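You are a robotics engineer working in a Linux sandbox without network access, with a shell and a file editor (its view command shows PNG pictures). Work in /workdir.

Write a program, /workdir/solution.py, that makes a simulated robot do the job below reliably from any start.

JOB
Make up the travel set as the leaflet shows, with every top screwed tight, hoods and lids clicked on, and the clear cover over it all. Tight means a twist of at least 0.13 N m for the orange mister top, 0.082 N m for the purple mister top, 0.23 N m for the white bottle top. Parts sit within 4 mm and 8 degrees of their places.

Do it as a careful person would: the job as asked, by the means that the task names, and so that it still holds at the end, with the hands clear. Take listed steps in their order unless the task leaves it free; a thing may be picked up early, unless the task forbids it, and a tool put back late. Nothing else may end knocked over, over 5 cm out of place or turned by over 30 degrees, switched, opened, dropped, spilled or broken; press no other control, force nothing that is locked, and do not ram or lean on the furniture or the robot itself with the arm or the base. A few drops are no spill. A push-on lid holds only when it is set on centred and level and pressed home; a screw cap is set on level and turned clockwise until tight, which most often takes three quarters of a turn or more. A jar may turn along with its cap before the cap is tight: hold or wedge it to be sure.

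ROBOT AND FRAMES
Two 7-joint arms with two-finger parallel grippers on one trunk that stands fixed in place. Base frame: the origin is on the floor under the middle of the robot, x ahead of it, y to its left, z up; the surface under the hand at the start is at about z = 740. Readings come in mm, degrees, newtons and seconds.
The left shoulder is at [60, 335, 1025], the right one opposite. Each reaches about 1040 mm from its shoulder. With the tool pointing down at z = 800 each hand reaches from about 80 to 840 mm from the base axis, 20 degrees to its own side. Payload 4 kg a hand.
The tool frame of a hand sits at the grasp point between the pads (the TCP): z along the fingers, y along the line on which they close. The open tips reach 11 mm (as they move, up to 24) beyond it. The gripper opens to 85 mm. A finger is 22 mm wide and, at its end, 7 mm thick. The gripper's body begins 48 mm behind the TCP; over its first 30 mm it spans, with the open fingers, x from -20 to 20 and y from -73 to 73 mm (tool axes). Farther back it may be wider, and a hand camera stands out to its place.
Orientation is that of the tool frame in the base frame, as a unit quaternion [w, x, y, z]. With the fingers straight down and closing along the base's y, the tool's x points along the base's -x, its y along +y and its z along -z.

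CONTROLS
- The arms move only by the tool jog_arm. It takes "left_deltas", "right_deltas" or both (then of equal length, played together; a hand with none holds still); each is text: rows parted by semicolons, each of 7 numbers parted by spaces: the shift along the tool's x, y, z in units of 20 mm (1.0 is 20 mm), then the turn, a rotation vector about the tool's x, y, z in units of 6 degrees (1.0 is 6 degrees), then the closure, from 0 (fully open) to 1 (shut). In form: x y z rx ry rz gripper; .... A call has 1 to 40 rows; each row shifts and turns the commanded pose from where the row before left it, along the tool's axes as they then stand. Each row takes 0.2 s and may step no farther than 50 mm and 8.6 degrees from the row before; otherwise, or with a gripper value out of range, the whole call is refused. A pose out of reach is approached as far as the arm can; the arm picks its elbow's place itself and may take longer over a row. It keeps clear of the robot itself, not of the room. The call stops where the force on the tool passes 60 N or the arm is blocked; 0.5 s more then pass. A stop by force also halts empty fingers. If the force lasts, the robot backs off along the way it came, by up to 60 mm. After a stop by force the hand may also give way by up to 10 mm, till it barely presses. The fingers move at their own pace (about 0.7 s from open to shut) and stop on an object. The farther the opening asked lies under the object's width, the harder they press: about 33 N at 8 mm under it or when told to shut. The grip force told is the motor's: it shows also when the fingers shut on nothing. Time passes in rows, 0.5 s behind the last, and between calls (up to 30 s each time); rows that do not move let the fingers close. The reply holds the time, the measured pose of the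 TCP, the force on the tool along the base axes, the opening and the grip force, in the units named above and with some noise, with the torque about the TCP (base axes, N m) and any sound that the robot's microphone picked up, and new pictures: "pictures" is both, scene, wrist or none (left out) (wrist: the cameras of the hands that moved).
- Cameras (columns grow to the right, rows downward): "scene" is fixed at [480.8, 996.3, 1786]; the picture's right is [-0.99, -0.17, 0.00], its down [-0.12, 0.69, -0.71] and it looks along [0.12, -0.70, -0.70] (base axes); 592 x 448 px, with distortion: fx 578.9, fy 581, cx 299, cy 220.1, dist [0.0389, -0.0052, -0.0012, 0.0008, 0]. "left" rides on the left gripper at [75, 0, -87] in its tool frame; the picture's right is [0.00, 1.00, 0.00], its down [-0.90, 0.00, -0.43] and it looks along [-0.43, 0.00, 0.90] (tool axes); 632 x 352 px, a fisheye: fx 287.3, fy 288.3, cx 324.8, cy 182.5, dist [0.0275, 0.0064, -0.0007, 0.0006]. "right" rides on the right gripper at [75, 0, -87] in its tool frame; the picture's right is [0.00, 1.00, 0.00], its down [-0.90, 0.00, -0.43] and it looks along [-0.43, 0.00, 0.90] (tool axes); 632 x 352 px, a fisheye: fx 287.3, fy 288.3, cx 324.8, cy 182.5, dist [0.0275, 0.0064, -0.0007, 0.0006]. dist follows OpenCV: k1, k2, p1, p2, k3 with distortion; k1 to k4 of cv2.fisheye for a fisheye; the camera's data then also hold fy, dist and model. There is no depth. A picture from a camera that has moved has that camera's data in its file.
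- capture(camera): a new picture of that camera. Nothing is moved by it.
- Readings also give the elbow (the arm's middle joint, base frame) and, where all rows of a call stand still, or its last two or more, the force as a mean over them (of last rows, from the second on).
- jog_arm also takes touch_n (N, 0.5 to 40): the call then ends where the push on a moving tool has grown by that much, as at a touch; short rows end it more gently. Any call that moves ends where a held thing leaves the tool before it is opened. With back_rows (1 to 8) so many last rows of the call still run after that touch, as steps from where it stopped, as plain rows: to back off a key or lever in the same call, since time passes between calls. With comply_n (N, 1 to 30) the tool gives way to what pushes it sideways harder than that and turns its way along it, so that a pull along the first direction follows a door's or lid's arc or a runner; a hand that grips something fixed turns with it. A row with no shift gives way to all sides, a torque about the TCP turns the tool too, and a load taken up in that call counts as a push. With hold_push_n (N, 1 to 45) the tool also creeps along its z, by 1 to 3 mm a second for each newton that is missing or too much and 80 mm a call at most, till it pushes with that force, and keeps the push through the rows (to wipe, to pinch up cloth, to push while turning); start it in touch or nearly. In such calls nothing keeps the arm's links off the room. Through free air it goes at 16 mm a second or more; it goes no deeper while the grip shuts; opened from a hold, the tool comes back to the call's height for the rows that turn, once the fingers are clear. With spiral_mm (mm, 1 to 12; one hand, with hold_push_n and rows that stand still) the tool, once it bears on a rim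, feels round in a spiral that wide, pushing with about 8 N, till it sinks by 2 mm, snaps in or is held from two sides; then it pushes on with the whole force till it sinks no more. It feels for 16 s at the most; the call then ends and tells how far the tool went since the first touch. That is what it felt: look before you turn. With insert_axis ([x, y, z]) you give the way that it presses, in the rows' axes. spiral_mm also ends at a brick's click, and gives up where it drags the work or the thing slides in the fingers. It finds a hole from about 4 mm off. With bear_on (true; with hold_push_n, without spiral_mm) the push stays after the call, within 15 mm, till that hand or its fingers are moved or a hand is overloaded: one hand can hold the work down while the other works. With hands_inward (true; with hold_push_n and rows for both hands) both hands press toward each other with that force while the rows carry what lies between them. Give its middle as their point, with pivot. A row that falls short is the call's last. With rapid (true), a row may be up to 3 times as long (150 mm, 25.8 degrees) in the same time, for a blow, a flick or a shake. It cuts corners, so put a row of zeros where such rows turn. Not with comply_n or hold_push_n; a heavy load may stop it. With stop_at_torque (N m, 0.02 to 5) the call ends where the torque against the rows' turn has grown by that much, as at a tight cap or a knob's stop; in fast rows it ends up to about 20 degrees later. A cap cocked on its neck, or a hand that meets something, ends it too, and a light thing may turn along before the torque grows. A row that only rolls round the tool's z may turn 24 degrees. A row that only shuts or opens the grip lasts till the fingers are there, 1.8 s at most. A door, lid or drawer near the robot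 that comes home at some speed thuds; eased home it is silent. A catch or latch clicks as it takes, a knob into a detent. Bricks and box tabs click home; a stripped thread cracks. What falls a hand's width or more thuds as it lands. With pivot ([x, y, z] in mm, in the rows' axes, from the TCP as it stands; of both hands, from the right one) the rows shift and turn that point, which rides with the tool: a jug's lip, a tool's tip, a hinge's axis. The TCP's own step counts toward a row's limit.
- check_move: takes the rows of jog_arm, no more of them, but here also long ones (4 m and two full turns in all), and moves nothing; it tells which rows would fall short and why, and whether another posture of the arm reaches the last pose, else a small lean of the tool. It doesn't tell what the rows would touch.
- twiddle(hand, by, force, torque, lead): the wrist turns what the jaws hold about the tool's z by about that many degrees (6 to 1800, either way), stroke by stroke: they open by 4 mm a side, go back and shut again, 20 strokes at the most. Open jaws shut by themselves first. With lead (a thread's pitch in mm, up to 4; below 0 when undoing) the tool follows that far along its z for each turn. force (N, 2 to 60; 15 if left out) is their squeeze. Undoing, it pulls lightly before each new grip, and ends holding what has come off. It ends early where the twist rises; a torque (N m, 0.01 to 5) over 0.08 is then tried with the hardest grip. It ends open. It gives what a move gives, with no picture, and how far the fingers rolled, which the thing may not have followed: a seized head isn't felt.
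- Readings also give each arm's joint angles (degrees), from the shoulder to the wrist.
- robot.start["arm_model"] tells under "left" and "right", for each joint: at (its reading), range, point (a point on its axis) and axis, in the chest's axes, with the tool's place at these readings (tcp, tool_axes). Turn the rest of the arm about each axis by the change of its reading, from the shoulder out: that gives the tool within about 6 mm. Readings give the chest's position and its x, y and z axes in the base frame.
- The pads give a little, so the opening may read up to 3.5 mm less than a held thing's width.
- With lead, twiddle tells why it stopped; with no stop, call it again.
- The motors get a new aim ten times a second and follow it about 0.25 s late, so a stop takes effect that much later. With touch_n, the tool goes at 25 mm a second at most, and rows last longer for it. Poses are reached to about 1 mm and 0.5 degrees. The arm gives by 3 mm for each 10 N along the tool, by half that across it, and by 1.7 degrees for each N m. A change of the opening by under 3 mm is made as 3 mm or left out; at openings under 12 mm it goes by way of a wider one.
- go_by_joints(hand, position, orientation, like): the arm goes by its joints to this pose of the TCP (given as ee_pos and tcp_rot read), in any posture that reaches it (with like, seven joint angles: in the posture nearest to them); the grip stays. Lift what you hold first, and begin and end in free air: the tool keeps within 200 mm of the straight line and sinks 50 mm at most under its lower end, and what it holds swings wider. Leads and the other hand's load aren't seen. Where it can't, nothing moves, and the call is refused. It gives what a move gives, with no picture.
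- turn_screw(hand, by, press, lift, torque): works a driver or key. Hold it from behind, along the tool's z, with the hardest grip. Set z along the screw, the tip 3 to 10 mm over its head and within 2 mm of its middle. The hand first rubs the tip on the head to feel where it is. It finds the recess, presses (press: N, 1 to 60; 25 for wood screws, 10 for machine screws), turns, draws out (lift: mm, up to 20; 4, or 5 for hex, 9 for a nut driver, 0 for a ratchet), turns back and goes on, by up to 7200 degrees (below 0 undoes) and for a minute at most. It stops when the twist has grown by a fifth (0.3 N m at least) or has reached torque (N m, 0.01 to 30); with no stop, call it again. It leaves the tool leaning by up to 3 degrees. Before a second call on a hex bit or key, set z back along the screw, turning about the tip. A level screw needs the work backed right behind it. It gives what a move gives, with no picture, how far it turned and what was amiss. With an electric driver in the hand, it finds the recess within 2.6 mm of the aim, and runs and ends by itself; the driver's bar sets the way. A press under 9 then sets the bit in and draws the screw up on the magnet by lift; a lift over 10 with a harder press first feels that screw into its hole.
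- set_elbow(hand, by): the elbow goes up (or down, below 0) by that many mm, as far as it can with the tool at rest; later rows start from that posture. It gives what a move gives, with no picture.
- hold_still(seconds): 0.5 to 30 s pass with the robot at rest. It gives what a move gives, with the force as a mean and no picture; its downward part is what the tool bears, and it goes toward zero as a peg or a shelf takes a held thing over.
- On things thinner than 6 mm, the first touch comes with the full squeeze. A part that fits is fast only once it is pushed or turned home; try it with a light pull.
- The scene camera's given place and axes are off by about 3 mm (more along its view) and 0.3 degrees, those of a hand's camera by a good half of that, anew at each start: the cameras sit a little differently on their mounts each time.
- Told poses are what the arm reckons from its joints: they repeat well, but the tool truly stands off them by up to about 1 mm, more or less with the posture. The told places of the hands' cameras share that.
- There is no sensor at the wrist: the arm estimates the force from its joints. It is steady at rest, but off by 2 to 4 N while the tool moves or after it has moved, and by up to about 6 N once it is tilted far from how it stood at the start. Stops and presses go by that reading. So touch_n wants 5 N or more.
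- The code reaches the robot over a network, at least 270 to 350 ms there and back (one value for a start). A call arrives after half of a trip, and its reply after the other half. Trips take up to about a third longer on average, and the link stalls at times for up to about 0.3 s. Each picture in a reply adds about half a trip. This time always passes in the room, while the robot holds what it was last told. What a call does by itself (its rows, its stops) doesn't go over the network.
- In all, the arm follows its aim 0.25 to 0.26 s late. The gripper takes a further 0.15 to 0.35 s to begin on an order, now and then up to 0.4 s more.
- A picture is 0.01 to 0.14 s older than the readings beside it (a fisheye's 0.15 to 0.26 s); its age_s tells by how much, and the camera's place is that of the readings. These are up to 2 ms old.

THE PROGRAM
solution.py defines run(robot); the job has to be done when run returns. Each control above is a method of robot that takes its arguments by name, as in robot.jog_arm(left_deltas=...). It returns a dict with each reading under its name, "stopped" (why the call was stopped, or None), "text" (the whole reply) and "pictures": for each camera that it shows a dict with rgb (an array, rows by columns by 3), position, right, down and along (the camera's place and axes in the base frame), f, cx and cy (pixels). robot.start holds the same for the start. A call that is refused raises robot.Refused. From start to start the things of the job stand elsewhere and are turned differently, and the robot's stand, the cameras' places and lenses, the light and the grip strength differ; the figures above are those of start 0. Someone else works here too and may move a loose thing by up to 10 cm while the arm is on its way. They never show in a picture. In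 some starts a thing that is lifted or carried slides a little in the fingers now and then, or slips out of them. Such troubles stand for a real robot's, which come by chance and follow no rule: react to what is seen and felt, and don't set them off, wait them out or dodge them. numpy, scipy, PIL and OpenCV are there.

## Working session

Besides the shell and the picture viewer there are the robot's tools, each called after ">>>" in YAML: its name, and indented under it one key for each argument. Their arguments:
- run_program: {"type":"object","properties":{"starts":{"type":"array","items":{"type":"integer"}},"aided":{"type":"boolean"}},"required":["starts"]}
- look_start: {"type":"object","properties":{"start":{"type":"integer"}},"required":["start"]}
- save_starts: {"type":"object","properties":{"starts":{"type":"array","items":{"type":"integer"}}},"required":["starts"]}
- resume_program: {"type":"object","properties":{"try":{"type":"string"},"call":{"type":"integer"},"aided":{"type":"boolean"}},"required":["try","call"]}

Start 0 reads:
time_s: 0.0
left_ee_pos: [432.2, 155.3, 1073.9]
left_tcp_rot: [-0.001, 0.0, 1.0, 0.0]
left_wrist_force: [0.0, 0.0, 0.0]
left_moment: [0.0, 0.0, 0.0]
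left_opening: 85.1
left_grip_force: 0.0
left_joint angles: [-3.9, 18.1, -40.1, 84.1, 11.7, 82.0, 143.5]
left_elbow: [186.0, 346.0, 1425.8]
right_ee_pos: [493.0, -228.7, 1035.6]
right_tcp_rot: [0.0, 0.0, 1.0, 0.001]
right_wrist_force: [0.0, 0.0, 0.0]
right_moment: [0.0, 0.0, 0.0]
right_opening: 85.1
right_grip_force: 0.0
right_joint angles: [-25.6, 32.8, -65.5, 83.3, 29.7, 82.6, 139.9]
right_elbow: [257.0, -435.0, 1382.1]
chest position: [0.2, -0.0, 1024.9]
chest axes: [[1.0, 0.0004, 0.0], [-0.0004, 1.0, 0.0], [0.0, 0.0, 1.0]]
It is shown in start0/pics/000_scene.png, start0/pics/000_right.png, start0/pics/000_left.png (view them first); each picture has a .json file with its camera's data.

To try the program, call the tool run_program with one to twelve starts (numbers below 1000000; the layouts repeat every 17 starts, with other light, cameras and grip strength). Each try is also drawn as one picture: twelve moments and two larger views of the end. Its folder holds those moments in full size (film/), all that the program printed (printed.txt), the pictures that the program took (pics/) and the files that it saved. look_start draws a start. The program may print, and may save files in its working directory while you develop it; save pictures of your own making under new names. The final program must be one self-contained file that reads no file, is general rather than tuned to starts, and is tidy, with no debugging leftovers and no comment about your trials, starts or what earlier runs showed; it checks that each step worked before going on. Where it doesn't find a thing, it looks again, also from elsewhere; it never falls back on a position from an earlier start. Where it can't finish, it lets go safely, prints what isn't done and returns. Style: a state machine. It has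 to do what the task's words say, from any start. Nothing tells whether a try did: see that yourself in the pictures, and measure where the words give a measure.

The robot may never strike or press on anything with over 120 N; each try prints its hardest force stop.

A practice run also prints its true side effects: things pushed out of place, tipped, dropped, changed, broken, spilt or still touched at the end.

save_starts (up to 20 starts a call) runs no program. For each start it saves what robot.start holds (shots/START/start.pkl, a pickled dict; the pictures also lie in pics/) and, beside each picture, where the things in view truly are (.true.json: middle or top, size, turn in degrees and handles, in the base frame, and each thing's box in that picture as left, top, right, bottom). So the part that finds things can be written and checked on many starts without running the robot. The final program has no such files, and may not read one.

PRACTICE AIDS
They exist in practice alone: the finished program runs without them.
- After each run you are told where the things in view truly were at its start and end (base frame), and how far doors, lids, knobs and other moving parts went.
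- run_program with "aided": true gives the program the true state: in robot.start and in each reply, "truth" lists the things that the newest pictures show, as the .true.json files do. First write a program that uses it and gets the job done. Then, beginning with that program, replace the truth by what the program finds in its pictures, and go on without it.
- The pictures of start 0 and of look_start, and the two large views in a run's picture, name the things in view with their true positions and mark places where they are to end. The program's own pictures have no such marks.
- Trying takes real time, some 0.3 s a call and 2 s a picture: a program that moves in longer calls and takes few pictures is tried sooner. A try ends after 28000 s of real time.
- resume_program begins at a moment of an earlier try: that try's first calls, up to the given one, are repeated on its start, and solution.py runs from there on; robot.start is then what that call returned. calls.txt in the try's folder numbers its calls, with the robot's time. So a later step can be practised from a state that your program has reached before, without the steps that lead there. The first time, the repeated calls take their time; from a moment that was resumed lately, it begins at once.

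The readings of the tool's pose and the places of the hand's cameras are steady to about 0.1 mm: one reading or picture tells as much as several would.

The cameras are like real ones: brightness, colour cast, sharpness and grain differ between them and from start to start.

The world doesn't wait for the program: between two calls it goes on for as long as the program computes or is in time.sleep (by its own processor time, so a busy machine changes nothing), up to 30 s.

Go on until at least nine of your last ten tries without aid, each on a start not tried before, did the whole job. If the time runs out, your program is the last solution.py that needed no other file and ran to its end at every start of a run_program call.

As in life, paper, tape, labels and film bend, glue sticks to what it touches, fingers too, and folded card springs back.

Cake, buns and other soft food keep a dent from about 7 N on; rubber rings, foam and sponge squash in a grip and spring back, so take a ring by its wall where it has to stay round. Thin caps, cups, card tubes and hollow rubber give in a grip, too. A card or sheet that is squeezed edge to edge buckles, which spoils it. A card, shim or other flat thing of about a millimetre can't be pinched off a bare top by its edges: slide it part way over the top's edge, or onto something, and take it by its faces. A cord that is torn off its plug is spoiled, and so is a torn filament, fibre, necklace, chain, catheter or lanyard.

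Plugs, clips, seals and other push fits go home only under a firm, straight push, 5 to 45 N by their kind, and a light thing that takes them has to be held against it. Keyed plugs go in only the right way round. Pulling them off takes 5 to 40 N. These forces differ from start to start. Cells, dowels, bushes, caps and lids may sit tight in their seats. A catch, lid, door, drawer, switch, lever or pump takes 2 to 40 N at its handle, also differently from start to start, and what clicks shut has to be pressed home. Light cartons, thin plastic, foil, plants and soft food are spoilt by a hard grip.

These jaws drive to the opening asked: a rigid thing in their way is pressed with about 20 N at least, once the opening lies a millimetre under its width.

```bash
cd /workdir; ls -laR . | head -50; nproc; free -g; python3 -V; pip list 2>/dev/null
```

```text
.:
total 16
drwxr-xr-x  4 agent agent 4096 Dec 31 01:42 .
drwxr-xr-x 22 root  root  4096 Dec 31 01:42 ..
drwxr-xr-x  2 agent agent 4096 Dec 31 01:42 pics
drwxr-xr-x  3 agent agent 4096 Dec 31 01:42 start0

./pics:
total 8
drwxr-xr-x 2 agent agent 4096 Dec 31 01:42 .
drwxr-xr-x 4 agent agent 4096 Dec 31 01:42 ..

./start0:
total 12
drwxr-xr-x 3 agent agent 4096 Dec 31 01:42 .
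drwxr-xr-x 4 agent agent 4096 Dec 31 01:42 ..
drwxr-xr-x 2 agent agent 4096 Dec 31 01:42 pics

./start0/pics:
total 1032
drwxr-xr-x 2 agent agent   4096 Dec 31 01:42 .
drwxr-xr-x 3 agent agent   4096 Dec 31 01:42 ..
-rw-r--r-- 1 agent agent    271 Jan  1  1970 000_left.json
-rw-r--r-- 1 agent agent 331735 Jan  1  1970 000_left.png
-rw-r--r-- 1 agent agent    271 Jan  1  1970 000_right.json
-rw-r--r-- 1 agent agent 342950 Jan  1  1970 000_right.png
-rw-r--r-- 1 agent agent    276 Jan  1  1970 000_scene.json
-rw-r--r-- 1 agent agent 360348 Jan  1  1970 000_scene.png
2
               total        used        free      shared  buff/cache   available
Mem:               3           0           3           0           0           3
Swap:              0           0           0
Python 3.13.15
```

View /workdir/start0/pics/000_scene.png

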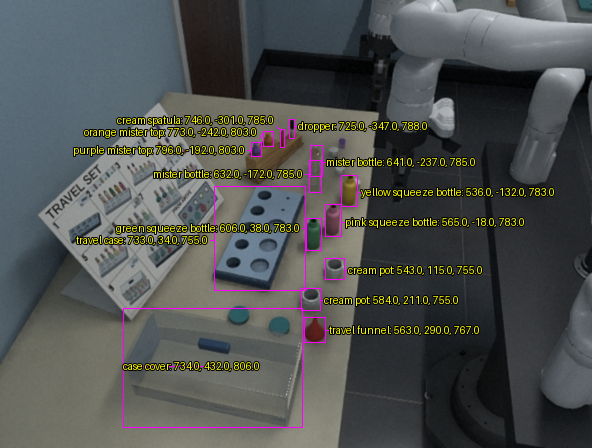

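View /workdir/start0/pics/000_right.png

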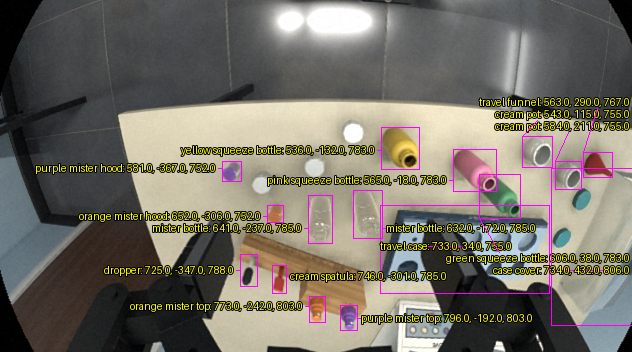

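View /workdir/start0/pics/000_left.png

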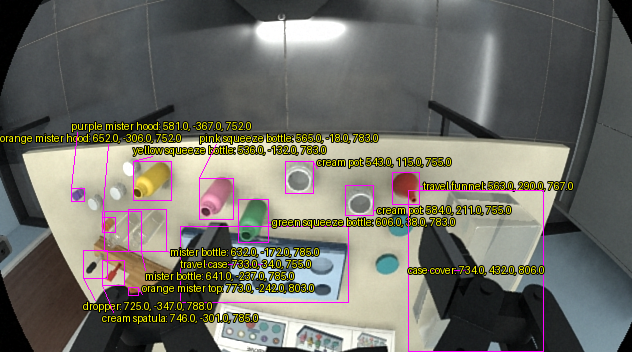

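>>> save_starts:
  starts: [0,1,2,3,4,5,6,7,8,9,10,11,12,13,14,15,16]

```text
shots/0: start.pkl, pics/000_scene.true.json, pics/000_right.true.json, pics/000_left.true.json
shots/1: start.pkl, pics/000_scene.true.json, pics/000_right.true.json, pics/000_left.true.json
shots/2: start.pkl, pics/000_scene.true.json, pics/000_right.true.json, pics/000_left.true.json
shots/3: start.pkl, pics/000_scene.true.json, pics/000_right.true.json, pics/000_left.true.json
shots/4: start.pkl, pics/000_scene.true.json, pics/000_right.true.json, pics/000_left.true.json
shots/5: start.pkl, pics/000_scene.true.json, pics/000_right.true.json, pics/000_left.true.json
shots/6: start.pkl, pics/000_scene.true.json, pics/000_right.true.json, pics/000_left.true.json
shots/7: start.pkl, pics/000_scene.true.json, pics/000_right.true.json, pics/000_left.true.json
shots/8: start.pkl, pics/000_scene.true.json, pics/000_right.true.json, pics/000_left.true.json
shots/9: start.pkl, pics/000_scene.true.json, pics/000_right.true.json, pics/000_left.true.json
shots/10: start.pkl, pics/000_scene.true.json, pics/000_right.true.json, pics/000_left.true.json
shots/11: start.pkl, pics/000_scene.true.json, pics/000_right.true.json, pics/000_left.true.json
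shots/12: start.pkl, pics/000_scene.true.json, pics/000_right.true.json, pics/000_left.true.json
shots/13: start.pkl, pics/000_scene.true.json, pics/000_right.true.json, pics/000_left.true.json
shots/14: start.pkl, pics/000_scene.true.json, pics/000_right.true.json, pics/000_left.true.json
shots/15: start.pkl, pics/000_scene.true.json, pics/000_right.true.json, pics/000_left.true.json
shots/16: start.pkl, pics/000_scene.true.json, pics/000_right.true.json, pics/000_left.true.json
```

```bash
cd /workdir; cat start0/pics/*.json; python3 -c "
import numpy, scipy, cv2, PIL; print(numpy.__version__, scipy.__version__, cv2.__version__, PIL.__version__)"; python3 -c "help('modules')" 2>/dev/null | head -100; which gcc g++ cc clang
```

```text
{"position": [357.9, 155.0, 1161.2], "right": [-0.0003, 1.0, -0.0012], "down": [0.9027, 0.0007, 0.4302], "along": [0.4302, -0.0009, -0.9027], "f": 287.3, "cx": 324.8, "cy": 182.5, "fy": 288.3, "dist": [0.0275, 0.0064, -0.0007, 0.0006], "model": "fisheye", "age_s": 0.221}{"position": [418.4, -228.6, 1122.1], "right": [0.0012, 1.0, 0.0003], "down": [0.9018, -0.0013, 0.4321], "along": [0.4321, -0.0003, -0.9018], "f": 287.3, "cx": 324.8, "cy": 182.5, "fy": 288.3, "dist": [0.0275, 0.0064, -0.0007, 0.0006], "model": "fisheye", "age_s": 0.215}{"position": [480.8, 996.3, 1786.0], "right": [-0.9859, -0.1672, 0.0], "down": [-0.1178, 0.6945, -0.7098], "along": [0.1187, -0.6998, -0.7044], "f": 578.9, "cx": 299.0, "cy": 220.1, "fy": 581.0, "dist": [0.0389, -0.0052, -0.0012, 0.0008, 0], "model": "radial", "age_s": 0.076}2.3.5 1.16.1 4.12.0 12.3.0

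Please wait a moment while I gather a list of all available modules...

OpenGL              _stat               fcntl               readline
PIL                 _statistics         filecmp             reprlib
__future__          _string             fileinput           resource
__hello__           _strptime           fnmatch             rlcompleter
__phello__          _struct             fractions           robot_link
_abc                _suggestions        fsspec              runpy
_aix_support        _symtable           ftplib              sched
_android_support    _sysconfig          functools           scipy
_apple_support      _sysconfigdata__linux_x86_64-linux-gnu gc                  secrets
_ast                _testbuffer         genericpath         select
_asyncio            _testcapi           getopt              selectors
_bisect             _testclinic         getpass             shelve
_blake2             _testclinic_limited gettext             shlex
_bz2                _testexternalinspection glfw                shutil
_codecs             _testimportmultiple glob                signal
_codecs_cn          _testinternalcapi   graphlib            site
_codecs_hk          _testlimitedcapi    grp                 smtplib
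_codecs_iso2022     _testmultiphase     gzip                socket
_codecs_jp          _testsinglephase    hashlib             socketserver
_codecs_kr          _thread             heapq               sqlite3
_codecs_tw          _threading_local    hmac                sre_compile
_collections        _tokenize           html                sre_constants
_collections_abc    _tracemalloc        http                sre_parse
_colorize           _typing             idlelib             ssl
_compat_pickle      _uuid               imaplib             stat
_compression        _warnings           importlib           statistics
_contextvars        _weakref            importlib_resources string
_csv                _weakrefset         inspect             stringprep
_ctypes             _xxtestfuzz         io                  struct
_ctypes_test        _zoneinfo           ipaddress           subprocess
_curses             abc                 itertools           symtable
_curses_panel       absl                json                sys
_datetime           antigravity         keyword             sysconfig
_dbm                argparse            linecache           syslog
_decimal            array               locale              tabnanny
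_elementtree        ast                 logging             tarfile
_functools          asyncio             lzma                tempfile
_gdbm               atexit              mailbox             termios
_hashlib            base64              marshal             test
_heapq              bdb                 math                textwrap
_imp                binascii            mimetypes           this
_interpchannels     bisect              mmap                threading
_interpqueues       builtins            modulefinder        time
_interpreters       bz2                 mujoco              timeit
_io                 cProfile            multiprocessing     tkinter
_ios_support        calendar            netrc               token
_json               cmath               ntpath              tokenize
_locale             cmd                 nturl2path          tomllib
_lsprof             code                numbers             trace
_lzma               codecs              numpy               traceback
_markupbase         codeop              opcode              tracemalloc
_md5                collections         operator            tty
_multibytecodec     colorsys            optparse            turtle
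_multiprocessing    compileall          os                  turtledemo
_opcode             concurrent          pathlib             types
_opcode_metadata    configparser        pdb                 typing
_operator           contextlib          pickle              typing_extensions
_osx_support        contextvars         pickletools         unicodedata
_pickle             copy                pkgutil             unittest
_posixshmem         copyreg             platform            urllib
_posixsubprocess    csv                 plistlib            uuid
_py_abc             ctypes              poplib              venv
_pydatetime         curses              posix               warnings
_pydecimal          cv2                 posixpath           wave
_pyio               dataclasses         pprint              weakref
_pylong             datetime            profile             webbrowser
_pyrepl             dbm                 pstats              wsgiref
_queue              decimal             pty                 xml
_random             difflib             pwd                 xmlrpc
_sha1               dis                 py_compile          xxlimited
_sha2               doctest             pyclbr              xxlimited_35
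_sha3               email               pydoc               xxsubtype
_signal             encodings           pydoc_data          zipapp
_sitebuiltins       ensurepip           pyexpat             zipfile
_socket             enum                queue               zipimport
_sqlite3            errno               quopri              zipp
_sre                etils               random              zlib
_ssl                faulthandler        re                  zoneinfo

Enter any module name to get more help.  Or, type "modules spam" to search
for modules whose name or summary contain the string "spam".
which: no gcc in (/usr/local/sbin:/usr/local/bin:/usr/sbin:/usr/bin:/sbin:/bin)
which: no g++ in (/usr/local/sbin:/usr/local/bin:/usr/sbin:/usr/bin:/sbin:/bin)
which: no cc in (/usr/local/sbin:/usr/local/bin:/usr/sbin:/usr/bin:/sbin:/bin)
which: no clang in (/usr/local/sbin:/usr/local/bin:/usr/sbin:/usr/bin:/sbin:/bin)
```

```bash
cd /workdir; ls -la shots/0 shots/0/pics; cat shots/0/pics/000_scene.true.json; echo; cat shots/0/pics/000_right.true.json; echo; python3 -c "
import pickle
d=pickle.load(open('shots/0/start.pkl','rb'))
for k,v in d.items():
    if k=='pictures':
        for c,p in v.items(): print(c,{a:(b if a!='rgb' else b.shape) for a,b in p.items()})
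    else: print(k,':',v)
"
```

```text
shots/0:
total 2100
drwxr-xr-x  3 agent agent    4096 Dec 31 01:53 .
drwxr-xr-x 19 agent agent    4096 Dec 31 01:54 ..
drwxr-xr-x  2 agent agent    4096 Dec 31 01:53 pics
-rw-r--r--  1 agent agent 2135375 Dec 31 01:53 start.pkl

shots/0/pics:
total 1012
drwxr-xr-x 2 agent agent   4096 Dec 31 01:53 .
drwxr-xr-x 3 agent agent   4096 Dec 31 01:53 ..
-rw-r--r-- 1 agent agent    271 Jan  1  1970 000_left.json
-rw-r--r-- 1 agent agent 318281 Jan  1  1970 000_left.png
-rw-r--r-- 1 agent agent   2786 Jan  1  1970 000_left.true.json
-rw-r--r-- 1 agent agent    271 Jan  1  1970 000_right.json
-rw-r--r-- 1 agent agent 330269 Jan  1  1970 000_right.png
-rw-r--r-- 1 agent agent   2818 Jan  1  1970 000_right.true.json
-rw-r--r-- 1 agent agent    276 Jan  1  1970 000_scene.json
-rw-r--r-- 1 agent agent 350165 Jan  1  1970 000_scene.png
-rw-r--r-- 1 agent agent   2760 Jan  1  1970 000_scene.true.json
{"time_s": 0.0, "things": [{"name": "travel case", "centre": [733.0, 34.0, 755.0], "size": [312.0, 136.0, 30.0], "yaw": -96.0, "tilt": 0, "foot_top_z": [740.0, 770.0], "box": [214, 186, 305, 290]}, {"name": "mister bottle", "centre": [632.0, -172.0, 785.0], "size": [33.0, 33.0, 90.0], "yaw": -102.0, "tilt": 0, "foot_top_z": [740.0, 830.0], "box": [309, 160, 321, 192]}, {"name": "mister bottle", "centre": [641.0, -237.0, 785.0], "size": [33.0, 33.0, 90.0], "yaw": -86.0, "tilt": 0, "foot_top_z": [740.0, 830.0], "box": [310, 145, 322, 176]}, {"name": "green squeeze bottle", "centre": [606.0, 38.0, 783.0], "size": [36.0, 36.0, 86.0], "yaw": -95.0, "tilt": 0, "foot_top_z": [740.0, 826.0], "box": [306, 218, 321, 250]}, {"name": "yellow squeeze bottle", "centre": [536.0, -132.0, 783.0], "size": [36.0, 36.0, 86.0], "yaw": -110.0, "tilt": 0, "foot_top_z": [740.0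, 826.0], "box": [341, 175, 357, 206]}, {"name": "pink squeeze bottle", "centre": [565.0, -18.0, 783.0], "size": [36.0, 36.0, 86.0], "yaw": -95.0, "tilt": 0, "foot_top_z": [740.0, 826.0], "box": [325, 204, 341, 236]}, {"name": "cream pot", "centre": [584.0, 211.0, 755.0], "size": [43.0, 43.0, 30.0], "yaw": -81.0, "tilt": 0, "foot_top_z": [740.0, 770.0], "box": [301, 288, 320, 310]}, {"name": "cream pot", "centre": [543.0, 115.0, 755.0], "size": [43.0, 43.0, 30.0], "yaw": -74.0, "tilt": 0, "foot_top_z": [740.0, 770.0], "box": [325, 258, 344, 279]}, {"name": "travel funnel", "centre": [563.0, 290.0, 767.0], "size": [46.0, 46.0, 54.0], "yaw": -107.0, "tilt": 0, "foot_top_z": [740.0, 794.0], "box": [304, 317, 325, 342]}, {"name": "dropper", "centre": [725.0, -347.0, 788.0], "size": [14.0, 14.0, 85.0], "yaw": -114.0, "tilt": 0, "foot_top_z": [746.0, 831.0], "box": [289, 119, 294, 138]}, {"name": "cream spatula", "centre": [746.0, -301.0, 785.0], "size": [16.0, 8.0, 78.0], "yaw": -114.0, "tilt": 0, "foot_top_z": [746.0, 824.0], "box": [280, 129, 284, 147]}, {"name": "case cover", "centre": [734.0, 432.0, 806.0], "size": [310.0, 134.0, 132.0], "yaw": -3.0, "tilt": 0, "foot_top_z": [740.0, 872.0], "box": [123, 308, 302, 427]}, {"name": "orange mister top", "centre": [773.0, -242.0, 803.0], "size": [24.0, 24.0, 106.0], "yaw": -114.0, "tilt": 0, "foot_top_z": [750.0, 856.0], "box": [263, 131, 273, 146]}, {"name": "orange mister hood", "centre": [652.0, -306.0, 752.0], "size": [22.0, 22.0, 24.0], "yaw": -89.0, "tilt": 0, "foot_top_z": [740.0, 764.0]}, {"name": "purple mister top", "centre": [796.0, -192.0, 803.0], "size": [24.0, 24.0, 106.0], "yaw": -114.0, "tilt": 0, "foot_top_z": [750.0, 856.0], "box": [251, 142, 261, 156]}, {"name": "purple mister hood", "centre": [581.0, -367.0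, 752.0], "size": [22.0, 22.0, 24.0], "yaw": -70.0, "tilt": 0, "foot_top_z": [740.0, 764.0]}]}
{"time_s": 0.0, "things": [{"name": "travel case", "centre": [733.0, 34.0, 755.0], "size": [312.0, 136.0, 30.0], "yaw": -96.0, "tilt": 0, "foot_top_z": [740.0, 770.0], "box": [380, 205, 549, 293]}, {"name": "mister bottle", "centre": [632.0, -172.0, 785.0], "size": [33.0, 33.0, 90.0], "yaw": -102.0, "tilt": 0, "foot_top_z": [740.0, 830.0], "box": [353, 190, 382, 238]}, {"name": "mister bottle", "centre": [641.0, -237.0, 785.0], "size": [33.0, 33.0, 90.0], "yaw": -86.0, "tilt": 0, "foot_top_z": [740.0, 830.0], "box": [308, 195, 332, 243]}, {"name": "green squeeze bottle", "centre": [606.0, 38.0, 783.0], "size": [36.0, 36.0, 86.0], "yaw": -95.0, "tilt": 0, "foot_top_z": [740.0, 826.0], "box": [479, 174, 520, 218]}, {"name": "yellow squeeze bottle", "centre": [536.0, -132.0, 783.0], "size": [36.0, 36.0, 86.0], "yaw": -110.0, "tilt": 0, "foot_top_z": [740.0, 826.0], "box": [381, 127, 419, 169]}, {"name": "pink squeeze bottle", "centre": [565.0, -18.0, 783.0], "size": [36.0, 36.0, 86.0], "yaw": -95.0, "tilt": 0, "foot_top_z": [740.0, 826.0], "box": [453, 149, 496, 191]}, {"name": "cream pot", "centre": [584.0, 211.0, 755.0], "size": [43.0, 43.0, 30.0], "yaw": -81.0, "tilt": 0, "foot_top_z": [740.0, 770.0], "box": [555, 161, 581, 189]}, {"name": "cream pot", "centre": [543.0, 115.0, 755.0], "size": [43.0, 43.0, 30.0], "yaw": -74.0, "tilt": 0, "foot_top_z": [740.0, 770.0], "box": [522, 136, 552, 167]}, {"name": "travel funnel", "centre": [563.0, 290.0, 767.0], "size": [46.0, 46.0, 54.0], "yaw": -107.0, "tilt": 0, "foot_top_z": [740.0, 794.0], "box": [583, 152, 612, 177]}, {"name": "dropper", "centre": [725.0, -347.0, 788.0], "size": [14.0, 14.0, 85.0], "yaw": -114.0, "tilt": 0, "foot_top_z":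 [746.0, 831.0], "box": [240, 254, 257, 286]}, {"name": "cream spatula", "centre": [746.0, -301.0, 785.0], "size": [16.0, 8.0, 78.0], "yaw": -114.0, "tilt": 0, "foot_top_z": [746.0, 824.0], "box": [272, 265, 286, 293]}, {"name": "case cover", "centre": [734.0, 432.0, 806.0], "size": [310.0, 134.0, 132.0], "yaw": -3.0, "tilt": 0, "foot_top_z": [740.0, 872.0], "box": [551, 168, 666, 325]}, {"name": "orange mister top", "centre": [773.0, -242.0, 803.0], "size": [24.0, 24.0, 106.0], "yaw": -114.0, "tilt": 0, "foot_top_z": [750.0, 856.0], "box": [309, 296, 325, 322]}, {"name": "orange mister hood", "centre": [652.0, -306.0, 752.0], "size": [22.0, 22.0, 24.0], "yaw": -89.0, "tilt": 0, "foot_top_z": [740.0, 764.0], "box": [267, 205, 283, 222]}, {"name": "purple mister top", "centre": [796.0, -192.0, 803.0], "size": [24.0, 24.0, 106.0], "yaw": -114.0, "tilt": 0, "foot_top_z": [750.0, 856.0], "box": [340, 305, 357, 330]}, {"name": "purple mister hood", "centre": [581.0, -367.0, 752.0], "size": [22.0, 22.0, 24.0], "yaw": -70.0, "tilt": 0, "foot_top_z": [740.0, 764.0], "box": [222, 161, 241, 181]}]}
stopped : None
text : time_s: 0.0
left_ee_pos: [432.2, 155.3, 1073.9]
left_tcp_rot: [-0.001, 0.0, 1.0, 0.0]
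left_wrist_force: [0.0, 0.0, 0.0]
left_moment: [0.0, 0.0, 0.0]
left_opening: 85.1
left_grip_force: 0.0
left_joint angles: [-3.9, 18.1, -40.1, 84.1, 11.7, 82.0, 143.5]
left_elbow: [186.0, 346.0, 1425.8]
right_ee_pos: [493.0, -228.7, 1035.6]
right_tcp_rot: [0.0, 0.0, 1.0, 0.001]
right_wrist_force: [0.0, 0.0, 0.0]
right_moment: [0.0, 0.0, 0.0]
right_opening: 85.1
right_grip_force: 0.0
right_joint angles: [-25.6, 32.8, -65.5, 83.3, 29.7, 82.6, 139.9]
right_elbow: [257.0, -435.0, 1382.1]
chest position: [0.2, -0.0, 1024.9]
chest axes: [[1.0, 0.0004, 0.0], [-0.0004, 1.0, 0.0], [0.0, 0.0, 1.0]]
time_s : 0.0
left_ee_pos : [432.2, 155.3, 1073.9]
left_tcp_rot : [-0.001, 0.0, 1.0, 0.0]
left_wrist_force : [0.0, 0.0, 0.0]
left_moment : [0.0, 0.0, 0.0]
left_opening : 85.1
left_grip_force : 0.0
left_joint angles : [-3.9, 18.1, -40.1, 84.1, 11.7, 82.0, 143.5]
left_elbow : [186.0, 346.0, 1425.8]
right_ee_pos : [493.0, -228.7, 1035.6]
right_tcp_rot : [0.0, 0.0, 1.0, 0.001]
right_wrist_force : [0.0, 0.0, 0.0]
right_moment : [0.0, 0.0, 0.0]
right_opening : 85.1
right_grip_force : 0.0
right_joint angles : [-25.6, 32.8, -65.5, 83.3, 29.7, 82.6, 139.9]
right_elbow : [257.0, -435.0, 1382.1]
chest position : [0.2, -0.0, 1024.9]
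chest axes : [[1.0, 0.0004, 0.0], [-0.0004, 1.0, 0.0], [0.0, 0.0, 1.0]]
scene {'position': array([ 480.8,  996.3, 1786. ]), 'right': array([-0.9859, -0.1672,  0.    ]), 'down': array([-0.1178,  0.6945, -0.7098]), 'along': array([ 0.1187, -0.6998, -0.7044]), 'f': 578.9, 'cx': 299.0, 'cy': 220.1, 'fy': 581.0, 'dist': array([ 0.0389, -0.0052, -0.0012,  0.0008,  0.    ]), 'model': 'radial', 'age_s': 0.076, 'rgb': (448, 592, 3)}
right {'position': array([ 418.4, -228.6, 1122.1]), 'right': array([1.2e-03, 1.0e+00, 3.0e-04]), 'down': array([ 0.9018, -0.0013,  0.4321]), 'along': array([ 4.321e-01, -3.000e-04, -9.018e-01]), 'f': 287.3, 'cx': 324.8, 'cy': 182.5, 'fy': 288.3, 'dist': array([ 0.0275,  0.0064, -0.0007,  0.0006]), 'model': 'fisheye', 'age_s': 0.215, 'rgb': (352, 632, 3)}
left {'position': array([ 357.9,  155. , 1161.2]), 'right': array([-3.0e-04,  1.0e+00, -1.2e-03]), 'down': array([9.027e-01, 7.000e-04, 4.302e-01]), 'along': array([ 4.302e-01, -9.000e-04, -9.027e-01]), 'f': 287.3, 'cx': 324.8, 'cy': 182.5, 'fy': 288.3, 'dist': array([ 0.0275,  0.0064, -0.0007,  0.0006]), 'model': 'fisheye', 'age_s': 0.221, 'rgb': (352, 632, 3)}
arm_model : {'left': {'at': [-3.9, 18.13, -40.15, 84.15, 11.66, 82.03, 143.53], 'range': [[-175.0, 175.0], [-126.0, 126.0], [-175.0, 175.0], [2.0, 145.0], [-175.0, 175.0], [-117.0, 117.0], [-175.0, 175.0]], 'point': [[60.0, 330.0, -128.4], [59.6, 335.4, 0.0], [124.5, 346.2, 199.9], [186.3, 345.5, 401.2], [348.7, 217.7, 373.3], [432.9, 155.2, 358.5], [432.6, 155.1, 191.1]], 'axis': [[0.0, 0.0, -1.0], [-0.068, 0.9977, 0.0], [0.3105, 0.0212, 0.9504], [0.5593, 0.8043, -0.2006], [0.7963, -0.5886, -0.1397], [0.5944, 0.8042, -0.0004], [-0.0012, 0.0003, -1.0]], 'slides': [False, False, False, False, False, False, False], 'tcp': [432.4, 155.2, 49.0], 'tool_axes':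 [[-1.0, -0.0001, 0.0012], [-0.0001, 1.0, 0.0003], [-0.0012, 0.0003, -1.0]]}, 'right': {'at': [-25.62, 32.81, -65.46, 83.35, 29.73, 82.65, 139.94], 'range': [[-175.0, 175.0], [-126.0, 126.0], [-175.0, 175.0], [2.0, 145.0], [-175.0, 175.0], [-117.0, 117.0], [-175.0, 175.0]], 'point': [[60.0, -330.0, -128.4], [57.7, -334.8, 0.0], [157.7, -389.9, 176.8], [257.2, -434.7, 356.8], [412.4, -297.3, 333.7], [492.8, -229.6, 320.3], [492.8, -229.1, 152.8]], 'axis': [[0.0, 0.0, 1.0], [0.4324, 0.9017, 0.0], [-0.4885, 0.2343, -0.8405], [-0.5098, 0.7051, 0.4929], [-0.76, -0.6376, 0.1261], [-0.6427, 0.7662, 0.001], [-0.0008, -0.002, 1.0]], 'slides': [False, False, False, False, False, False, False], 'tcp': [492.9, -228.9, 10.8], 'tool_axes': [[-1.0, 0.0012, -0.0008], [0.0012, 1.0, 0.002], [0.0008, 0.002, -1.0]]}}
```

```bash
cd /workdir; mkdir -p v; python3 -c "
import cv2
im=cv2.imread('shots/0/pics/000_scene.png')
cv2.imwrite('v/a.png',cv2.resize(im[90:440,20:390],None,fx=3.6,fy=3.6,interpolation=cv2.INTER_CUBIC))
im=cv2.imread('shots/0/pics/000_right.png')
cv2.imwrite('v/b.png',cv2.resize(im[90:,180:],None,fx=3.4,fy=3.4,interpolation=cv2.INTER_CUBIC))
im=cv2.imread('shots/0/pics/000_left.png')
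cv2.imwrite('v/c.png',cv2.resize(im[120:,40:600],None,fx=2.8,fy=2.8,interpolation=cv2.INTER_CUBIC))
"
```

```text
(no output)
```

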